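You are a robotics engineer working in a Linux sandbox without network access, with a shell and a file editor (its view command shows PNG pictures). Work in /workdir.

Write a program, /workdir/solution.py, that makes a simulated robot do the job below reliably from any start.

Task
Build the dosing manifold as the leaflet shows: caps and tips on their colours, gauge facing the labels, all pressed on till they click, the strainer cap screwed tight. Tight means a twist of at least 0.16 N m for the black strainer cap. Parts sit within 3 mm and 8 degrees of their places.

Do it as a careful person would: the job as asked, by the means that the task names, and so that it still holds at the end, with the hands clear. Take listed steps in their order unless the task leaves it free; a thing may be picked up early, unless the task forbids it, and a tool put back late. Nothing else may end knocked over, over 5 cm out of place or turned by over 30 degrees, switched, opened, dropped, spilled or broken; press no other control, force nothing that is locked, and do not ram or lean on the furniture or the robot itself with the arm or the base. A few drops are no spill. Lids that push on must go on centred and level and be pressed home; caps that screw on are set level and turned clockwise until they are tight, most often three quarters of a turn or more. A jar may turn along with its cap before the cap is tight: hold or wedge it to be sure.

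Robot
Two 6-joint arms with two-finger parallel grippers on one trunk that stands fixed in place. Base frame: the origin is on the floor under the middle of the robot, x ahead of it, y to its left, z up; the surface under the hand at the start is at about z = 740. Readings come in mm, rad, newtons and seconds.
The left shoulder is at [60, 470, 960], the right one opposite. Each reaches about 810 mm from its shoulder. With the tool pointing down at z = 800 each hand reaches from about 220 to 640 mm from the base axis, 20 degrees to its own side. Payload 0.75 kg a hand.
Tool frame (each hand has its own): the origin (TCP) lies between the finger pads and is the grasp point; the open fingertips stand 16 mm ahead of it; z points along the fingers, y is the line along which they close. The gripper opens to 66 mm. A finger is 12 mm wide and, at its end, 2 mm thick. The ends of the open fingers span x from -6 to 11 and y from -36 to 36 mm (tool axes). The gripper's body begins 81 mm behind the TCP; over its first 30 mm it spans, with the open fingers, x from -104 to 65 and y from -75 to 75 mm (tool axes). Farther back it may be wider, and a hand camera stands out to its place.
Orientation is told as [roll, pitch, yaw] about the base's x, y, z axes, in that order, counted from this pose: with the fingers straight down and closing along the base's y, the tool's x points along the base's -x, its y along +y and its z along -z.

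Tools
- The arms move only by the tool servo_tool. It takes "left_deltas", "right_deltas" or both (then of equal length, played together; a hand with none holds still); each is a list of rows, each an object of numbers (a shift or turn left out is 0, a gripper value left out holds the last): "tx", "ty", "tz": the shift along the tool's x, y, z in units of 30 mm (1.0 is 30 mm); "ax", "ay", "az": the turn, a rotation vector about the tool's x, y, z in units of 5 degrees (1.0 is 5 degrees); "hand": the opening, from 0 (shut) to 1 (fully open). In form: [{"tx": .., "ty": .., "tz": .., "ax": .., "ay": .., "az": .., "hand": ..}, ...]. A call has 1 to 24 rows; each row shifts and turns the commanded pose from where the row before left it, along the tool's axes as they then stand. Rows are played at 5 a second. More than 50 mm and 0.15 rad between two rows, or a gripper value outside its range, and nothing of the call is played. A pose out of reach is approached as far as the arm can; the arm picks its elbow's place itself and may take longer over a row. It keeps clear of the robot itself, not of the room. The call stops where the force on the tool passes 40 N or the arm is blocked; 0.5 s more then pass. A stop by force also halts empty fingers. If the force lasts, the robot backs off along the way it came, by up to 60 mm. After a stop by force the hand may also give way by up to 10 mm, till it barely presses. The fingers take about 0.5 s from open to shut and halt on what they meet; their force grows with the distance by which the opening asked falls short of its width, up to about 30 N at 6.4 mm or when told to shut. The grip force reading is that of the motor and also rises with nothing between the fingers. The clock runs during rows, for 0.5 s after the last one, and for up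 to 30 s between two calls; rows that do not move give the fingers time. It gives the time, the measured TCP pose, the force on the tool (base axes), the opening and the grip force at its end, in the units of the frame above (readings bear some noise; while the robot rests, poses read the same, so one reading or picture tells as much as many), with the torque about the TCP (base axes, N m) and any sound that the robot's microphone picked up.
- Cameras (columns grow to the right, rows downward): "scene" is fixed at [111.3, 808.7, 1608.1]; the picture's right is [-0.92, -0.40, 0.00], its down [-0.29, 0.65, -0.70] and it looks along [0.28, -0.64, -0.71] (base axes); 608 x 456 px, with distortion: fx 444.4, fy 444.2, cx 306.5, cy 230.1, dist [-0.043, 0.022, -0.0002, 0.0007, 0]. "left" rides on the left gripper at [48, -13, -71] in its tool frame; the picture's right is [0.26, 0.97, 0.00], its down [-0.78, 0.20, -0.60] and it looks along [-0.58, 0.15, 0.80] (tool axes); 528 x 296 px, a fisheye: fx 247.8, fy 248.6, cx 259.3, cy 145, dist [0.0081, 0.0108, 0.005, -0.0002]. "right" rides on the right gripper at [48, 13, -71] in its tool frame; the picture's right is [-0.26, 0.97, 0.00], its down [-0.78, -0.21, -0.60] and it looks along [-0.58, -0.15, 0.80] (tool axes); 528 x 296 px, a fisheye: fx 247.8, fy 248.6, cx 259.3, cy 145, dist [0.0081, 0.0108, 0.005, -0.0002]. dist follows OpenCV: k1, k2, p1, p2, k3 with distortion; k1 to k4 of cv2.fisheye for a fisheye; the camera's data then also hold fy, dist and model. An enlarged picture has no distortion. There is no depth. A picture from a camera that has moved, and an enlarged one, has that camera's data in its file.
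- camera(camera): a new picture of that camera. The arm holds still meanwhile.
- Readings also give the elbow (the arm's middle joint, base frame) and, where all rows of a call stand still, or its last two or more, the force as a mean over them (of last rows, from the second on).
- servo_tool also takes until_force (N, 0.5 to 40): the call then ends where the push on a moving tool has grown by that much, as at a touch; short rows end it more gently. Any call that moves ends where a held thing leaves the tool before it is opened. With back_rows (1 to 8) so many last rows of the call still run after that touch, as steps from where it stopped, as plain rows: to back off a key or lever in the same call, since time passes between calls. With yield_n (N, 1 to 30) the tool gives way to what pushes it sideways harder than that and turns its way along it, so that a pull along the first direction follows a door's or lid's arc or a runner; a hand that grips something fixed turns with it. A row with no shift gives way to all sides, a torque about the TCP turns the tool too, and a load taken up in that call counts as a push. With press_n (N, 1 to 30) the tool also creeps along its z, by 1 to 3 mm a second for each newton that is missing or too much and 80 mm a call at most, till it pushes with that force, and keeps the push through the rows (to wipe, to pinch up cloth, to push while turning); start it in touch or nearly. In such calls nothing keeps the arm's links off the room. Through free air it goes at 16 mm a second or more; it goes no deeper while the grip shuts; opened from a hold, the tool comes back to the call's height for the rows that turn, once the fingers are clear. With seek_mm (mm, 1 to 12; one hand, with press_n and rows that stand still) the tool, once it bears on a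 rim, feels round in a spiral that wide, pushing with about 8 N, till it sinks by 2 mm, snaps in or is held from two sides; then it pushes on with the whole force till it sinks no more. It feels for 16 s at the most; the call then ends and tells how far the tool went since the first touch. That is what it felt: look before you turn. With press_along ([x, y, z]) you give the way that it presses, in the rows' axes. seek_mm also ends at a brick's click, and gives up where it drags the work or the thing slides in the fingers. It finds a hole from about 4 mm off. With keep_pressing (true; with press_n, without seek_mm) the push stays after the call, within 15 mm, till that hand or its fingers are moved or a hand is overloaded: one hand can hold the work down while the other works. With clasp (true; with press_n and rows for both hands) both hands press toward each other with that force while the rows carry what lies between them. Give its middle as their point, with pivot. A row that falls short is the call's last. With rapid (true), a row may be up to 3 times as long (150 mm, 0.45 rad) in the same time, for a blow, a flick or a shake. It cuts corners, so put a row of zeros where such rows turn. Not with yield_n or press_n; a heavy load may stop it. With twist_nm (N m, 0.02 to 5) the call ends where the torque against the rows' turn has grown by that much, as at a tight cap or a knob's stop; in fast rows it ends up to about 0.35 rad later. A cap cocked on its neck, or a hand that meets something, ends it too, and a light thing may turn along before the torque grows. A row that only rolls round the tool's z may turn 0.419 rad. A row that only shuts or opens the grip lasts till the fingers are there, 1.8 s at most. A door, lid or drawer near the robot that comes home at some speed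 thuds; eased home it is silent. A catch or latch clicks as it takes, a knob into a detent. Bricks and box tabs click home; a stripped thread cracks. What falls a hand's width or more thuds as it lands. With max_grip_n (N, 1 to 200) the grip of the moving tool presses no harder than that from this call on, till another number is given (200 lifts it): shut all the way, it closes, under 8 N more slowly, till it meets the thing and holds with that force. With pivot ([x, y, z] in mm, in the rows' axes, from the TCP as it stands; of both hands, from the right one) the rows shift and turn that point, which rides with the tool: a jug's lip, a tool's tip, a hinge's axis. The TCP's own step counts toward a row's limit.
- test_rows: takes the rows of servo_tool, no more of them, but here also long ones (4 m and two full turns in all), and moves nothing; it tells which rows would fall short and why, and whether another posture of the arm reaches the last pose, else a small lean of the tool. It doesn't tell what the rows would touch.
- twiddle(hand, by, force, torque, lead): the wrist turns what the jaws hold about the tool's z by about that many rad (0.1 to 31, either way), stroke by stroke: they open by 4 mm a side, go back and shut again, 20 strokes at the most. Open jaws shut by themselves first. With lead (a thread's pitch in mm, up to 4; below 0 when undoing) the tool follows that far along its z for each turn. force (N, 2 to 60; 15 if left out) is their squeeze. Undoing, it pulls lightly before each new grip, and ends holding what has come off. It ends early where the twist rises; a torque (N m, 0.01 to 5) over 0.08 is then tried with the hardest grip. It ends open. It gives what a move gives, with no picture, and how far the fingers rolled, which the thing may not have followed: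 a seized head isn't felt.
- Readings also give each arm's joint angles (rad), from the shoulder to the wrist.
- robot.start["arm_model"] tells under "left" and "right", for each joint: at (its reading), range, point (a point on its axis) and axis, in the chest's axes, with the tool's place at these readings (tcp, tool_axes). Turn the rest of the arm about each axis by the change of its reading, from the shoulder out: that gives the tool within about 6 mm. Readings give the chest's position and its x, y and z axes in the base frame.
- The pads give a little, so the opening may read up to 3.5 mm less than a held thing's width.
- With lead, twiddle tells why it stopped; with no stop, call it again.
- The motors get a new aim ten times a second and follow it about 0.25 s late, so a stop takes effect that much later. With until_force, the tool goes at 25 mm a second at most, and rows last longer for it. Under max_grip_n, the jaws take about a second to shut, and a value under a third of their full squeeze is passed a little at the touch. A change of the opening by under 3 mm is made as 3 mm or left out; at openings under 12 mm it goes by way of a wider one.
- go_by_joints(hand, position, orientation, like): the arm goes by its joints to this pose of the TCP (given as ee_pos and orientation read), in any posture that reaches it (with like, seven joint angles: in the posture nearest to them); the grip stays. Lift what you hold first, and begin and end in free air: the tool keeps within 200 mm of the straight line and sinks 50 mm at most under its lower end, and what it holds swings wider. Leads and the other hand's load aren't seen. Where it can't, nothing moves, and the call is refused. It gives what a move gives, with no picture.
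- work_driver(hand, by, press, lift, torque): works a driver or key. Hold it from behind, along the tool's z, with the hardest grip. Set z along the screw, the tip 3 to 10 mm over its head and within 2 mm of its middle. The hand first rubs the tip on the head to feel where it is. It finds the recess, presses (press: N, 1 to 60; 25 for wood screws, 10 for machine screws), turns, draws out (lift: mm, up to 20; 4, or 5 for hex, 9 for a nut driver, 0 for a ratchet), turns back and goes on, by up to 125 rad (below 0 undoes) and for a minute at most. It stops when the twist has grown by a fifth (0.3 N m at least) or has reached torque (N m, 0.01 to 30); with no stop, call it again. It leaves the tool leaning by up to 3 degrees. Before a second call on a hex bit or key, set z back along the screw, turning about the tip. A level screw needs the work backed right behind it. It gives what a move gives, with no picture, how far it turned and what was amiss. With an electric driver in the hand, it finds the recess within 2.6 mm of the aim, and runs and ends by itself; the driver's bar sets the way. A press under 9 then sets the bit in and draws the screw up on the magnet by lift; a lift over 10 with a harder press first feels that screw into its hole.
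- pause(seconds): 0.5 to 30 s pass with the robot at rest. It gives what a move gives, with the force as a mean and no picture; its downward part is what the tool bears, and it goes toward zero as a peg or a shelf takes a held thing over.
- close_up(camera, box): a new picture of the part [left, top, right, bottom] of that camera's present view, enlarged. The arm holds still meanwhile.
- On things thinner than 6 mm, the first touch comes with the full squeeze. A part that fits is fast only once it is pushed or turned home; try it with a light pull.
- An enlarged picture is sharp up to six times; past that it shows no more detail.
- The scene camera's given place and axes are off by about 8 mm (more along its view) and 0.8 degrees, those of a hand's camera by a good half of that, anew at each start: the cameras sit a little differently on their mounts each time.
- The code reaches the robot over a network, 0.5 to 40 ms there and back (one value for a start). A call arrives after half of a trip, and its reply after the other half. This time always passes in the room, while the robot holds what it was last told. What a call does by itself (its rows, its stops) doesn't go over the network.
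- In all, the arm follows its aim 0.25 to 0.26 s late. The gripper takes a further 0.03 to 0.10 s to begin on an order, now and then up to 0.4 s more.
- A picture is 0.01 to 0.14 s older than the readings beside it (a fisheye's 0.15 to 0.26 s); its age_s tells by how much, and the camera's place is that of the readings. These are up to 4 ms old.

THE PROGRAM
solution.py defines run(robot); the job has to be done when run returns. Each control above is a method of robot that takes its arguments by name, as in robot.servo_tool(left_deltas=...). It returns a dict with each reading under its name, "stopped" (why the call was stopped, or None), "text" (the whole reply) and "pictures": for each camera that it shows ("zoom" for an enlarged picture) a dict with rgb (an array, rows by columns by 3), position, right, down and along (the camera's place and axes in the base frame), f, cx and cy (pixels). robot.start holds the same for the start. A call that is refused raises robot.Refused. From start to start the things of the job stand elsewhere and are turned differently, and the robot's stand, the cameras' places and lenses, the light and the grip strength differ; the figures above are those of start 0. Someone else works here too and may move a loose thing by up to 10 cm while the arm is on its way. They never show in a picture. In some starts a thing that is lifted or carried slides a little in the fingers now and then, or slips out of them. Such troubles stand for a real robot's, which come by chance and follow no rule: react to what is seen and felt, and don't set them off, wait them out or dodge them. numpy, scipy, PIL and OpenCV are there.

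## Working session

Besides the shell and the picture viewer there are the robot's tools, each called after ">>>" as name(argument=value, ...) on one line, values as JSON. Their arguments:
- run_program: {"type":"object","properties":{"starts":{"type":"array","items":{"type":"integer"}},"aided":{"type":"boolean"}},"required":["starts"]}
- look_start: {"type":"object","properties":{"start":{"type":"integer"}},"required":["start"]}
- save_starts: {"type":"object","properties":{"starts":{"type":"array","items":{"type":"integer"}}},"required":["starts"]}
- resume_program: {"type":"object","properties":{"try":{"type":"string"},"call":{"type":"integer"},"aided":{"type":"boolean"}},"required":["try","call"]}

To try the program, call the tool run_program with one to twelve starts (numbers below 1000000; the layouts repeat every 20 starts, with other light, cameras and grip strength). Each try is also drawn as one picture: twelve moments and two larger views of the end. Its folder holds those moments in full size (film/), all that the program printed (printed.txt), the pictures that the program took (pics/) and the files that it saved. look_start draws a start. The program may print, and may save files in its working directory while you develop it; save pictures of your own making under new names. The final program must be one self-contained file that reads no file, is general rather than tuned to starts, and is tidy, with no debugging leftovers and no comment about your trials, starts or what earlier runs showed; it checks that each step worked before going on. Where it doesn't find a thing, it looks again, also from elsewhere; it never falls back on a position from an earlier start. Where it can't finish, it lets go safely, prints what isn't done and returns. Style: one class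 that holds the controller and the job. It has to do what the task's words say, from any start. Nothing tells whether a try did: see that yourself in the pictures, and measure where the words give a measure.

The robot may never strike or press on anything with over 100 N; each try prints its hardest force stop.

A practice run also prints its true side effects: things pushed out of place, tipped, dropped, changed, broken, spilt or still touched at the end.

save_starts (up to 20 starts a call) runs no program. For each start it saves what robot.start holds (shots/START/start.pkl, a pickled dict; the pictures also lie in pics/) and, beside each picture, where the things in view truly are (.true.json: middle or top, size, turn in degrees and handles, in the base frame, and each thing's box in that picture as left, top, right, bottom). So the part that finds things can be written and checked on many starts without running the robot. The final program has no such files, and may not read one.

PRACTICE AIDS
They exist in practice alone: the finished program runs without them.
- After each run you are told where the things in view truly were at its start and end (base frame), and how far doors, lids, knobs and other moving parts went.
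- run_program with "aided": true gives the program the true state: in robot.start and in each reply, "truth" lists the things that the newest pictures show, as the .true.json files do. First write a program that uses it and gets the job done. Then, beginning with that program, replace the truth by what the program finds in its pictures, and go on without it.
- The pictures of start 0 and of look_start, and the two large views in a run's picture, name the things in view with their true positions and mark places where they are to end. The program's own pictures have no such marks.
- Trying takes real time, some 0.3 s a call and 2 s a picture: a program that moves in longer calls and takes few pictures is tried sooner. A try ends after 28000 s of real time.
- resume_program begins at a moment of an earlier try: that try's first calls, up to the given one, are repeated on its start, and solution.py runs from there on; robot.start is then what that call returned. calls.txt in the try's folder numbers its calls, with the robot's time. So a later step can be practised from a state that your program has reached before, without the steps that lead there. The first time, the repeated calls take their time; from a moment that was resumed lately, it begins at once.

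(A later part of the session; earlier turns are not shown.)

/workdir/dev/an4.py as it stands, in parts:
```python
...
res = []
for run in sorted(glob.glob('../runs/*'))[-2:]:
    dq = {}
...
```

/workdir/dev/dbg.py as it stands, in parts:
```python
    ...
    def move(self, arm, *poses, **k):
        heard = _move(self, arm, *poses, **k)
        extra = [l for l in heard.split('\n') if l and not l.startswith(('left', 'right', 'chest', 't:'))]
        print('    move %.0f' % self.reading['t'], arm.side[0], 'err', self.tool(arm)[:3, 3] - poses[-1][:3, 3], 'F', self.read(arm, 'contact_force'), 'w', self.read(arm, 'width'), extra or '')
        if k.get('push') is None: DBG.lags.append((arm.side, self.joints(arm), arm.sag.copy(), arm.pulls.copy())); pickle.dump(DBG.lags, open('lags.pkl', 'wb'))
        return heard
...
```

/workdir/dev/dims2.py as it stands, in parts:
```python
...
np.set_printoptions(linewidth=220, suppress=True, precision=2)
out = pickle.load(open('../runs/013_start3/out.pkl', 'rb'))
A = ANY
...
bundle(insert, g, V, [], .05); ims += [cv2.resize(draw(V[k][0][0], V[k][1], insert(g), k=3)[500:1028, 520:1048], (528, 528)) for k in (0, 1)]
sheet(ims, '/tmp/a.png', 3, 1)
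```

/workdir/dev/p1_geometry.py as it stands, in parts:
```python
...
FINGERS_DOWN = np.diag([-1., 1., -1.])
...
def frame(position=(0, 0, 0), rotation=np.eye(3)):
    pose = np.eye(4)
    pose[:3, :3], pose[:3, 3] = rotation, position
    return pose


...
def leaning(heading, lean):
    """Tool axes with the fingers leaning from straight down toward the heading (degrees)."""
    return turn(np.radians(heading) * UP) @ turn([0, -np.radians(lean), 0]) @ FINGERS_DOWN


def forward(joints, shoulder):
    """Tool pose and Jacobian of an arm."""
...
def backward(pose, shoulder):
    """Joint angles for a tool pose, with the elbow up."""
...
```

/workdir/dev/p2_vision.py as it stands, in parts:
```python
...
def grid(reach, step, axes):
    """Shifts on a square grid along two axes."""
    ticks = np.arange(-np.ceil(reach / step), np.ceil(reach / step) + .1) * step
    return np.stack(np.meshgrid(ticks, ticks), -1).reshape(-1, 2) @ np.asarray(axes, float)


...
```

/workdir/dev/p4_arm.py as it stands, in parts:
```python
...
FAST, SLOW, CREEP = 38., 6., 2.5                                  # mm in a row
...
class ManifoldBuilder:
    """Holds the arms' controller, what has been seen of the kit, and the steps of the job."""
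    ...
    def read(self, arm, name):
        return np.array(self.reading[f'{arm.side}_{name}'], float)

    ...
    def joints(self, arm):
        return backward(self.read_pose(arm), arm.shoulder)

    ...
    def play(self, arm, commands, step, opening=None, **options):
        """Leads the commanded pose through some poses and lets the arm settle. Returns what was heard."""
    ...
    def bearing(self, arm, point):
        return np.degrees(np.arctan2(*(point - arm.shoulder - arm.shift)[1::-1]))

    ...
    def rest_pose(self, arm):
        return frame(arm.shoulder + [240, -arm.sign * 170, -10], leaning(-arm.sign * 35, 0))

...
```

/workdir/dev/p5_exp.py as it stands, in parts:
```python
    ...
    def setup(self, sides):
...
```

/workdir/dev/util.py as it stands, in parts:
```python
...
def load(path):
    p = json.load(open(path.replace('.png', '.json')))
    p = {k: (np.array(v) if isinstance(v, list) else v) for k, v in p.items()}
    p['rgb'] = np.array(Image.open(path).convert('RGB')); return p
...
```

```bash
cd /workdir; head -c 9000 $(ls -d runs/* | tail -1)/printed.txt
```

```text
    move 5 l err [ 0.7  2.8 -4.4] F [1.1 0.2 5.4] w 65.9 
    move 8 r err [-1.9 -1.6 -3.0] F [1.3 1.0 4.9] w 65.9 
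      fit finger_model [1] q 0.99 96 d [-0.3 -0.1  0.7]
    move 11 r err [-1.9 -0.5 -5.5] F [-9.8 -9.9 -1.9] w 65.9 
    move 13 r err [-0.4 -1.6 -3.8] F [-5.3 -4.9 -3.2] w 65.9 
      fit manifold_model [2] q 0.95 1062 d [-0.6 -0.5  0.4]
      fit manifold_model [2] q 0.95 1062 d [-0.0 -0.0  0.0]
True [1.3 2.7 9.9] True [  3.7   9.4   8.3 -15.5  18.1 -11.1] [6.5 2.6 6.4]
== insert for the green socket right cost 1.5 lean 15
    move 16 r err [ 0.2 -1.5 -2.1] F [-15.8  -2.3  -0.1] w 35.0 
    move 18 r err [ -7.9   0.0 -11.7] F [2.3 1.9 4.0] w 35.0 
      fit part_model [3] q 0.89 105 d [ 0.4 -0.4 -0.2]
  pick 50 True [ 614.9 -334.6  749.3] miss [-11.5  -1.4  41.0]
    move 20 r err [2.5 1.8 3.2] F [-13.9  -2.1   3.3] w 35.0 
      fit part_model [4] q 0.82 104 d [ 0.1 -0.2  0.6]
  pick 18 True [ 614.4 -334.7  749.2] miss [ 4.1 -1.2 20.2]
    move 22 r err [-3.6 -1.0 -7.5] F [-11.2  -2.3   4.0] w 35.0 
      fit part_model [5] q 0.93 116 d [-0.1  0.0  0.6]
  pick 0 True [ 614.3 -334.7  749.8] miss [-5.5  0.1 -6.9]
    move 24 r err [-1.8 -1.2 -5.5] F [-3.4 -1.2 -4.5] w 35.0 
      fit part_model [6] q 0.93 114 d [0.3 0.1 0.3]
  pick 0 True [ 614.6 -334.6  750.1] miss [-3.7  0.8 -5.0]
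    move 26 r err [-1.5 -0.1 -4.0] F [ 0.3  0.7 -7.5] w 35.0 
      fit part_model [7] q 0.91 114 d [-0.2 -0.1 -0.2]
  pick 0 True [ 614.4 -334.7  749.9] miss [-2.1 -0.2 -3.4]
    move 30 r err [1.7 0.7 1.1] F [-0.2  1.3 -8.4] w 19.3 
      fit part_model [8] q 0.65 155 d [ 4.9  0.9 -3.5]
      fit part_model [8] q 0.87 151 d [-0.0  0.2  0.3]
      fit part_model [8] q 0.87 151 d [ 3.9  1.2 -1.6]
      fit part_model [8] q 0.87 151 d [-3.9 -0.7  2.2]
      fit part_model [8] q 0.46 100 d [-2.1  0.5  1.8]
      fit part_model [8] q 0.33 170 d [ 0.7  0.2 -0.9]
    move 34 r err [-3.3 -1.7 -4.1] F [13.9  9.4 -3.5] w 19.3 
    move 35 r err [ 5.2  1.2 14.3] F [-7.0 -3.9  2.4] w 19.3 
      fit part_model [9] q 0.90 148 d [-0.7  0.2  0.0]
      fit manifold_model [10, 9] q 0.84 824 d [-0.4  0.1  0.1]
   SIGHT True True foot [ 2.3 -0.7 57.6] tilt [-1.5 -0.7] grip at [-1.0 -0.0 24.5] lean 14.6
    move 38 r err [-1.7 -0.6 -4.7] F [-0.9  0.6  4.3] w 19.2 
      fit part_model [11] q 0.91 130 d [0.0 0.2 0.1]
      fit manifold_model [12, 11] q 0.89 613 d [-0.0 -0.3 -0.1]
   SIGHT True True foot [-2.0  0.1 19.4] tilt [ 0.4 -0.1] grip at [-1.1 -0.2 24.4] lean 14.6
    move 41 r err [-0.9 -0.4 -0.5] F [ 1.5  1.4 -5.2] w 19.2 
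      fit part_model [13] q 0.93 148 d [-0.0  0.3  0.2]
      fit manifold_model [14, 13] q 0.89 616 d [-0.2  0.2  0.5]
   SIGHT True True foot [-0.8 -0.3 20.7] tilt [0.2 0.1] grip at [-1.1 -0.5 24.3] lean 14.6
    move 42 r err [2.0 1.5 2.3] F [-2.3 -1.9 -5.3] w 19.2 
      fit part_model [15] q 0.92 148 d [-0.3 -0.5 -0.3]
      fit manifold_model [16, 15] q 0.88 649 d [-0.2 -0.1 -0.3]
   SIGHT True True foot [ 2.1  1.4 23.8] tilt [-0.2 -0.2] grip at [-0.7 -0.2 24.6] lean 14.7
    move 45 r err [-1.3 -2.3 -2.9] F [ 6.1  3.0 -4.6] w 19.2 
      fit part_model [17] q 0.92 130 d [0.1 0.1 0.1]
      fit manifold_model [18, 17] q 0.89 617 d [ 0.2 -0.0 -0.0]
   SIGHT True True foot [-1.5 -2.5 19.5] tilt [0.2 0.4] grip at [-0.9 -0.2 24.4] lean 14.6
    move 47 r err [2.6 0.4 3.4] F [-6.5 -3.6 -1.8] w 19.2 
      fit part_model [19] q 0.93 148 d [ 0.1  0.1 -0.3]
      fit manifold_model [20, 19] q 0.87 642 d [-0.0  0.1 -0.3]
   SIGHT True True foot [ 3.0  0.5 25.0] tilt [-0.3 -0.1] grip at [-1.0 -0.3 24.7] lean 14.6
 enter
    move 52 r err [-0.2 -0.3  1.5] F [1.8 1.0 6.8] w 19.2 
      fit part_model [21] q 0.90 126 d [-0.0 -0.1  0.3]
      fit manifold_model [22, 21] q 0.90 577 d [-0.1 -0.2  0.2]
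   SIGHT True True foot [ 0.3 -0.0 16.7] tilt [-0.8 -0.4] grip at [-1.0 -0.2 24.4] lean 14.0
    move 54 r err [2.8 0.7 7.2] F [-15.1  -9.5  13.8] w 18.8 
      fit part_model [23] q 0.90 86 d [-0.1 -0.3  0.5]
      fit manifold_model [24, 23] q 0.89 505 d [ 0.2 -0.3 -0.1]
   SIGHT True True foot [ 1.2  0.3 11.9] tilt [2.7 0.8] grip at [-0.5  0.1 23.9] lean 17.5
 press 4
    move 56 r err [0.9 0.3 1.9] F [12.6  7.9  9.0] w 18.8 
      fit part_model [25] q 0.92 86 d [ 0.3  0.1 -0.2]
      fit manifold_model [26, 25] q 0.91 501 d [-0.2  0.2  0.2]
   SIGHT True True foot [ 1.4  0.5 11.4] tilt [-0.1 -0.3] grip at [-0.8  0.1 24.1] lean 17.7
 press 8
    move 59 r err [ 0.3 -0.4 -0.4] F [ 1.7  0.4 15.1] w 18.8 
      fit part_model [27] q 0.91 64 d [-0.3  0.3 -0.1]
      fit manifold_model [28, 27] q 0.90 498 d [-0.4  0.0 -0.2]
   SIGHT True True foot [ 0.6 -0.0  9.1] tilt [-0.3 -0.2] grip at [-0.6 -0.2 24.1] lean 17.6
 press 12
    move 61 r err [ 0.3  0.0 -0.4] F [-5.0 -3.8 17.0] w 18.8 
      fit part_model [29] q 0.86 46 d [-2.9 -1.5  2.4]
      fit manifold_model [30, 29] q 0.90 459 d [ 0.4 -0.1 -0.1]
   SIGHT True True foot [-2.1 -1.4  9.2] tilt [-1.7  0.1] grip at [ 2.5  0.3 21.7] lean 16.2
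 press 16
    move 63 r err [-2.1 -1.5 -3.0] F [-9.3 -4.2 21.4] w 18.8 
      fit part_model [31] q 0.94 48 d [-1.0 -0.2  0.5]
      fit manifold_model [32, 31] q 0.91 408 d [-0.1 -0.0 -0.1]
   SIGHT True True foot [-2.9 -2.4  4.9] tilt [-0.2  1.3] grip at [ 3.5  0.4 21.2] lean 16.4
 press 20
    move 66 r err [-2.6 -1.8  1.6] F [-13.0  -7.6  36.3] w 18.8 
      fit part_model [33] q 0.82 45 d [-0.0  0.3  0.2]
      fit manifold_model [34, 33] q 0.91 403 d [ 0.6  0.3 -0.2]
   SIGHT True True foot [-3.4 -2.1  5.0] tilt [0.5 0.3] grip at [ 3.5 -0.0 21.0] lean 16.4
 press 24
    move 66 r err [-3.5 -1.7  2.7] F [0.1 0.4 5.0] w 18.8 ['stops so far: 1, the hardest at 40 N', 'stopped in row 2 (right hand): the force on the tool passed its limit at 40 N (the readings are from after the stop); the commanded pose is now the measured one']
      fit part_model [35] q 0.82 45 d [ 0.1 -0.2 -0.1]
      fit manifold_model [36, 35] q 0.90 405 d [-0.5 -0.2  0.8]
   SIGHT True True foot [-3.2 -1.8  4.8] tilt [0.4 0.2] grip at [ 3.4  0.1 21.2] lean 16.2
    move 68 r err [-0.0 -0.1 -0.0] F [-4.2 -2.7  3.4] w 18.8 ['stops so far: 1, the hardest at 40 N']
    move 72 r err [-1.3 -1.7 -9.8] F [ 1.3  1.2 -7.9] w 30.7 ['stops so far: 1, the hardest at 40 N']
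      fit manifold_model [37, 38] q 0.88 408 d [-0.2  0.2  0.2]
      fit part_model [38] q 0.89 78 d [ 3.0 -0.4 -2.2]
 FINAL insert for the green socket 0.89 [ 0.5 -0.4  2.7] [ 0.3 -1.8 19.4]
== insert for the blue socket right cost 1.5 lean 15
    move 74 r err [ 3.9 -4.2  3.2] F [-16.0  -6.7   0.4] w 34.7 ['stops so far: 1, the hardest at 40 N']
    move 76 r err [-7.2  0.8 -9.5] F [2.3 1.5 4.6] w 34.7 ['stops so far: 1, the hardest at 40 N']
      fit part_model [39] q 0.89 106 d [-0.7 -0.2  0.7]
  pick 50 True [ 616.8 -269.1  748.0] miss [-11.0  -3.2  44.7]
    move 78 r err [3.3 2.4 4.4] F [-11.2  -3.2   3.2] w 34.7 ['stops so far: 1, the hardest at 40 N']
      fit part_model [40] q 0.83 104 d [-0.1 -0.1  0.6]
  pick 18 True [ 616.3 -269.2  748.0] miss [ 5.7 -1.0 21.0]
    move 81 r err [-2.0 -0.0 -6.4] F [-14.2  -5.5   4.3] w 34.7 ['stops so far: 1, the hardest at 40 N']
      fit part_model [41] q 0.92 115 d [-0.5 -0.1  0.4]
  pick 0 True [ 615.7 -269.3  748.4] miss [-3.0 -0.5 -6.3]
    move 82 r err [ -6.1  -3.4 -11.6] F [17.9  5.9 -4.3] w 34.7 ['stops so far: 1, the hardest at 40 N']
      fit part_model [42] q 0.98 118 d [0.1 0.4 0.1]
  pick 0 True [ 615.9 -269.8  748.5] miss [-9.4  0.6 -9.7]
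    move 85 r err [ 7.4  3.4 15.2] F [ 6.7  2.2 -6.2] w 34.7 ['stops so far: 1, the hardest at 40 N']
      fit part_model [43] q 0.74 101 d [ 0.2 -0.4 -0.1]
  pick 0 True [ 616.0 -269.3  748.5] miss [11.9 -0.4 12.3]
    move 90 r err [ 1.2  0.8 -0.1] F [ 2.3  0.6 -7.9] w 0.0 ['stops so far: 1, the hardest at 40 N']
      fit part_model [44] q 0.07 165 d [-0.4  0.5  0.7]
      fit part_model [44] q 0.24 146 d [ 1.3 -0.1 -3.2]
      fit part_model [44] q 0.14 135 d [ 0.8 -0.3 -1.0]
      fit part_model [44] q 0.23 163 d [-0.1  0.5 -1.1]
      fit part_model [44] q 0.12 95 d [-0.1 -1.0  0.1]
      fit part_model [44] q 0.23 174 d [ 0.3 -0.1 -0.4]
    move 93 r err [-1.9 -3.2 -1.8] F [15.9 13.2 -0.7] w 0.0 ['stops so far: 1, the hardest at 40 N']
    move 94 r err [ 3.8  2.1 18.3] F [-5.7 -4.3  2.5] w 0.0 ['stops so far: 1, the hardest at 40 N']
      fit part_model [45] q 0.10 172 d [-0.1  0.1 -0.5]
      fit part_model [45] q 0.11 162 d [ 0.9  0.6 -1.7]
      fit part_model [45] q 0.17 121 d [ 1.4  0.7 -1.0]
      fit part_model [45] q 0.14 171 d [ 0.2 -0.3  0.3]
      fit part_model [45] q 0.21 87 d [0.4 0.7 0.0]
      fit part_model [45] q 0.23 178 d [-1.2 -0.9  1.0]
      fit manifold_model [46, 45] q 0.84 802 d [ 0.7  0.8 -0.7]
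   SIGHT False True foot [ 0.5 -0.9 61.9] tilt [-1.3 -1.1] grip at [ 8.5  3.8 45.2] lean 17.0
    move 98 r err [-1.2 -1.5 -2.9] F [0.7 1.0 3.8] w 0.0 ['stops so far: 1, the hardest at 40 N']
      fit part_model [47] q 0.24 159 d [-2.3 -0.1  3.0]
      fit part_model [47] q 0.24 157 d [-1.7
```

```bash
cd /workdir; grep -o "\['.*" runs/015_start0/printed.txt | sort | uniq -c | sort -rn | head; cd dev; cat > x2.py <<'E'
def run(robot):
    b = ManifoldBuilder(robot); b.setup([]); rng = np.random.default_rng(1); out = []
    for arm, poses in ((b.arms[1], (([600, -320, 880], 15), ([450, -300, 880], 15), ([510, -20, 880], 30))), (b.arms[0], (([510, -65, 880], 39), ([460, 150, 880], 15)))):
        for P, lean in poses:
            T = frame(P, leaning(b.bearing(arm, np.array(P)), lean)); b.move(arm, T); q0 = backward(T, arm.shoulder); dq = np.zeros(6)
            for i in range(22):
                dq = .5 * dq + rng.normal(0, 1, 6) * [.008, .025, .015, .012, .012, .012]
                C = forward(q0 + dq, arm.shoulder)[0]
                robot.go_by_joints(hand=arm.side, position=C[:3, 3].tolist(), orientation=Rotation.from_matrix(C[:3, :3] @ FINGERS_DOWN).as_euler('xyz').tolist()); arm.command = C
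                b.play(arm, [], FAST)
                out.append((arm.side, P, q0 + dq, b.joints(arm), b.read(arm, 'contact_force'), b.read(arm, 'ft_torque'), arm.shoulder))
        b.move(arm, b.rest_pose(arm))
    print(b.reading['text']); pickle.dump(out, open('out.pkl', 'wb'))
E
./mk.sh p1_geometry.py p2_vision.py p3_models.py p4_arm.py p5_exp.py dbg.py x2.py
```

```text
    108 ['stops so far: 1, the hardest at 40 N']
      1 ['stops so far: 1, the hardest at 40 N', 'stopped in row 2 (right hand): the force on the tool passed its limit at 40 N (the readings are from after the stop); the commanded pose is now the measured one']
```

>>> run_program(starts=[0])

```text
start 0: the program ran to its end; ended at 235 s after 229 calls; force stops 0; side effects: none; picture: runs/016_start0/film.png
truly, at the start (base frame, mm): white venturi insert middle [615.0, 205.0, 766.0], turned -90.0 degrees; white venturi insert middle [615.0, 140.0, 766.0], turned -90.0 degrees; white venturi insert middle [615.0, -270.0, 766.0], turned -90.0 degrees; white venturi insert middle [615.0, -335.0, 766.0], turned -90.0 degrees; steel mesh strainer middle [625.0, 60.0, 766.0], turned -90.0 degrees; red valve cap middle [450.0, -275.0, 770.0], turned -90.0 degrees; red metering tip middle [525.0, 220.0, 763.0], turned -90.0 degrees; yellow valve cap middle [450.0, 145.0, 770.0], turned -90.0 degrees; yellow metering tip middle [525.0, -350.0, 763.0], turned -90.0 degrees; blue valve cap middle [450.0, -350.0, 770.0], turned -90.0 degrees; blue metering tip middle [525.0, 150.0, 763.0], turned -90.0 degrees; green valve cap middle [450.0, 220.0, 770.0], turned -90.0 degrees; green metering tip middle [525.0, -280.0, 763.0], turned -90.0 degrees; black strainer cap middle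 [625.0, -65.0, 769.0], turned -90.0 degrees; pressure gauge middle [625.0, -185.0, 784.0], turned -90.0 degrees; orange towel middle [542.0, -520.0, 763.0], its own corners [[518.0, -564.0, 743.0], [651.0, -635.0, 751.0], [655.0, -569.0, 765.0], [405.0, -508.0, 743.0]], 26% lying open
truly, at the end (base frame, mm): white venturi insert middle [615.0, 205.0, 766.0], turned -90.0 degrees; white venturi insert middle [615.0, 140.0, 766.0], turned -90.0 degrees; white venturi insert middle [615.0, -270.0, 766.0], turned -90.0 degrees; white venturi insert middle [615.0, -335.0, 766.0], turned -90.0 degrees; steel mesh strainer middle [625.0, 60.0, 766.0], turned -90.0 degrees; red valve cap middle [450.0, -275.0, 770.0], turned -90.0 degrees; red metering tip middle [525.0, 220.0, 763.0], turned -90.0 degrees; yellow valve cap middle [504.0, 117.0, 770.0], turned -89.0 degrees; yellow metering tip middle [525.0, -350.0, 763.0], turned -90.0 degrees; blue valve cap middle [450.0, -350.0, 770.0], turned -90.0 degrees; blue metering tip middle [525.0, 150.0, 763.0], turned -90.0 degrees; green valve cap middle [450.0, 220.0, 770.0], turned -90.0 degrees; green metering tip middle [525.0, -280.0, 763.0], turned -90.0 degrees; black strainer cap middle [625.0, -65.0, 769.0], turned -90.0 degrees; pressure gauge middle [625.0, -185.0, 784.0], turned -90.0 degrees; teal work t-shirt middle [561.0, 394.0, 786.0], its own corners (two of the hem, then the upper outer ends) [[604.0, 492.0, 742.0], [585.0, 460.0, 741.0], [521.0, 490.0, 770.0], [536.0, 490.0, 744.0]], the middle of its top edge [539.0, 335.0, 819.0], 12% lying open
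    move 5 l err [ 0.7  2.8 -4.4] F [1.1 0.2 5.4] w 65.9 
    move 8 r err [-2.0 -1.4 -3.2] F [1.3 1.1 4.9] w 65.9 
    move 11 r err [ 0.6  0.1 -5.9] F [-16.8  -4.9  -0.6] w 65.9 
    move 55 r err [ -7.1   0.1 -15.4] F [12.3  5.1 -3.6] w 65.9 
    move 99 r err [ 2.5 -1.0 11.9] F [-14.0 -12.8   0.3] w 65.9 
    move 144 r err [-3.5 -5.1 -5.5] F [ 6.3  5.1 -1.7] w 65.9 
    move 147 l err [ -0.4   1.4 -12.5] F [0.0 0.0 2.4] w 65.9 
    move 191 l err [ 1.0 -0.9 -1.3] F [12.5 -9.2 -5.7] w 65.9 
    move 235 l err [ 0.1 -3.3 11.5] F [ 8.6 -6.4  0.3] w 65.9 
t: 234.9
left_ee_pos: [300.0, 296.8, 961.5]
left_orientation: [-0.002, -0.026, -0.621]
left_contact_force: [8.6, -6.4, 0.3]
left_mean force: [8.63, -6.35, -0.11]
left_ft_torque: [-0.21, -0.05, 0.05]
left_width: 65.9
left_gripper_force: 0.0
left_joint angles: [0.625, -0.164, 0.0, 2.091, 0.002, 1.189, 0.002]
left_elbow: [67.9, 464.0, 1266.0]
right_ee_pos: [295.6, -306.4, 946.3]
right_orientation: [-0.003, 0.012, 0.602]
right_contact_force: [0.9, 0.4, -0.3]
right_mean force: [0.33, 0.5, -0.14]
right_ft_torque: [-0.01, 0.03, 0.0]
right_width: 65.9
right_gripper_force: 0.1
right_joint angles: [0.609, -0.148, 0.0, 2.129, -0.003, 1.175, 0.009]
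right_elbow: [72.0, -461.9, 1266.1]
left joints allow a turn about the tool's z of: [2.967, -2.967]
chest position: [-0.1, 0.1, 960.0]
chest axes: [[1.0, 0.0, 0.0], [0.0, 1.0, 0.0], [0.0, 0.0, 1.0]]
```

```bash
cd /workdir/dev; cat > an7.py <<'E'
import pickle, glob
exec(open('p1_geometry.py').read())
import matplotlib; matplotlib.use('Agg'); import matplotlib.pyplot as plt
out=pickle.load(open(sorted(glob.glob('../runs/*'))[-1]+'/out.pkl','rb'))
fig,ax=plt.subplots(2,3,figsize=(16,10))
for g in range(5):
    O=out[22*g:22*g+22]; lag=np.array([o[2]-o[3] for o in O])*1e3; tau=np.array([-forward(o[3],o[6])[1].T@np.r_[o[4]/1000,o[5]] for o in O]); dq=np.diff([o[3] for o in O],axis=0)*1e3
    for j in range(6):
        a=ax.flat[j]; c='C%d'%g; a.plot(lag[1:,j],tau[1:,j],'.',c=c); m=dq[:,j]>3; a.plot(lag[1:,j][m],tau[1:,j][m],'^',c=c); m=dq[:,j]<-3; a.plot(lag[1:,j][m],tau[1:,j][m],'v',c=c); a.grid(True); a.set_title('joint %d'%(j+1))
plt.tight_layout(); plt.savefig('/tmp/a.png',dpi=85)
E
python3 an7.py
```

```text
Traceback (most recent call last):
  File "/workdir/dev/an7.py", line 3, in <module>
    import matplotlib; matplotlib.use('Agg'); import matplotlib.pyplot as plt
    ^^^^^^^^^^^^^^^^^
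ModuleNotFoundError: No module named 'matplotlib'
```

```bash
cd /workdir; ls; ls dev runs; wc -l dev/*.py; cat dev/p1_geometry.py
```

```text
dev
pics
runs
sheet.py
shots
solution.py
start0
dev:
an3.py
an4.py
an6.py
an7.py
ctl0.py
dbg.py
dims.py
dims2.py
e1.py
e2.py
e3.py
e4.py
e5.py
e6.py
e7.py
e8.py
e9.py
err.pkl
fing.py
fing2.py
geo.py
geo2.py
jl.py
lib0.py
mk.sh
mod0.py
p1_geometry.py
p2_vision.py
p3_models.py
p4_arm.py
p5_exp.py
util.py
vis0.py
x1.py
x2.py

runs:
002_start1
003_start5
004_start5
005_start5
006_start0
007_start10
008_start0
009_start3
009_start6
010_start0
011_start0
012_start0
013_start3
014_start3
015_start0
016_start0
    10 dev/an3.py
    17 dev/an4.py
     8 dev/an6.py
    10 dev/an7.py
   115 dev/ctl0.py
    24 dev/dbg.py
    56 dev/dims.py
    81 dev/dims2.py
    23 dev/e1.py
    34 dev/e2.py
    14 dev/e3.py
    12 dev/e4.py
     4 dev/e5.py
    18 dev/e6.py
    18 dev/e7.py
    17 dev/e8.py
     9 dev/e9.py
    23 dev/fing.py
    50 dev/fing2.py
    44 dev/geo.py
    39 dev/geo2.py
    12 dev/jl.py
    82 dev/lib0.py
    52 dev/mod0.py
    96 dev/p1_geometry.py
   223 dev/p2_vision.py
   155 dev/p3_models.py
   323 dev/p4_arm.py
    76 dev/p5_exp.py
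    10 dev/util.py
   128 dev/vis0.py
     4 dev/x1.py
    13 dev/x2.py
  1800 total
"""Builds the dosing manifold with two arms, guided by models fitted to the cameras' pictures.

Lengths are in mm, poses are 4 x 4 matrices. The world frame is the base frame as the
manifold was first seen in it; each hand is tied to that frame by looking at the manifold.
"""
from types import SimpleNamespace as Record

import cv2
import numpy as np
from scipy.spatial.transform import Rotation


# ---------------------------------------------------------------- poses and arm kinematics

UP = np.array([0., 0., 1.])
FINGERS_DOWN = np.diag([-1., 1., -1.])
WRIST = 199.8
ARM_LINKS = [((0, 0, 1), (0, 0, 0)), ((0, 1, 0), (60, 0, 300)), ((0, 1, 0), (0, 0, 200)),
             ((0, 0, 1), (0, 0, 100)), ((0, 1, 0), (0, 0, 0)), ((0, 0, 1), (0, 0, WRIST))]


def norm(v):
    return np.linalg.norm(v, axis=-1)


def unit(v):
    return v / np.maximum(norm(v), 1e-12)[..., None]


def turn(vector):
    return cv2.Rodrigues(np.array(vector, float))[0]


def turn_vector(rotation):
    return Rotation.from_matrix(rotation).as_rotvec()


def angle_between(a, b):
    return np.degrees(np.arccos(np.clip(unit(a) @ unit(b), -1, 1)))


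def frame(position=(0, 0, 0), rotation=np.eye(3)):
    pose = np.eye(4)
    pose[:3, :3], pose[:3, 3] = rotation, position
    return pose


def inverse(pose):
    return frame(-pose[:3, :3].T @ pose[:3, 3], pose[:3, :3].T)


def moved(pose, points):
    return np.asarray(points, float) @ pose[:3, :3].T + pose[:3, 3]


def shifted(pose, shift):
    return frame(shift) @ pose


def raised(pose, height):
    return shifted(pose, height * UP)


def turned_about(point, vector):
    rotation = turn(vector)
    return frame(point - rotation @ point, rotation)


def leaning(heading, lean):
    """Tool axes with the fingers leaning from straight down toward the heading (degrees)."""
    return turn(np.radians(heading) * UP) @ turn([0, -np.radians(lean), 0]) @ FINGERS_DOWN


def forward(joints, shoulder):
    """Tool pose and Jacobian of an arm."""
    rotation, point, axes, points = np.eye(3), shoulder, [], []
    for angle, (axis, link) in zip(joints, ARM_LINKS):
        axes.append(rotation @ axis)
        points.append(point)
        rotation = rotation @ turn(angle * np.array(axis))
        point = point + rotation @ link
    return frame(point, rotation), np.c_[np.cross(axes, point - np.array(points)), axes].T


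def backward(pose, shoulder):
    """Joint angles for a tool pose, with the elbow up."""
    wrist = moved(pose, [0, 0, -WRIST]) - shoulder
    upper, span = np.hypot(60, 300), np.clip(norm(wrist), 60, 605)
    waist, slope = np.arctan2(wrist[1], wrist[0]), np.arctan2(norm(wrist[:2]), wrist[2])
    lift = slope - np.arccos((upper ** 2 + span ** 2 - 300 ** 2) / (2 * upper * span)) - np.arctan2(60, 300)
    forearm = slope + np.arccos((300 ** 2 + span ** 2 - upper ** 2) / (600 * span))
    rest = (turn(waist * UP) @ turn([0, forearm, 0])).T @ pose[:3, :3]
    return np.array([waist, lift, forearm - lift, np.arctan2(rest[1, 2], rest[0, 2]),
                     np.arccos(np.clip(rest[2, 2], -1, 1)), np.arctan2(rest[2, 1], -rest[2, 0])])
```

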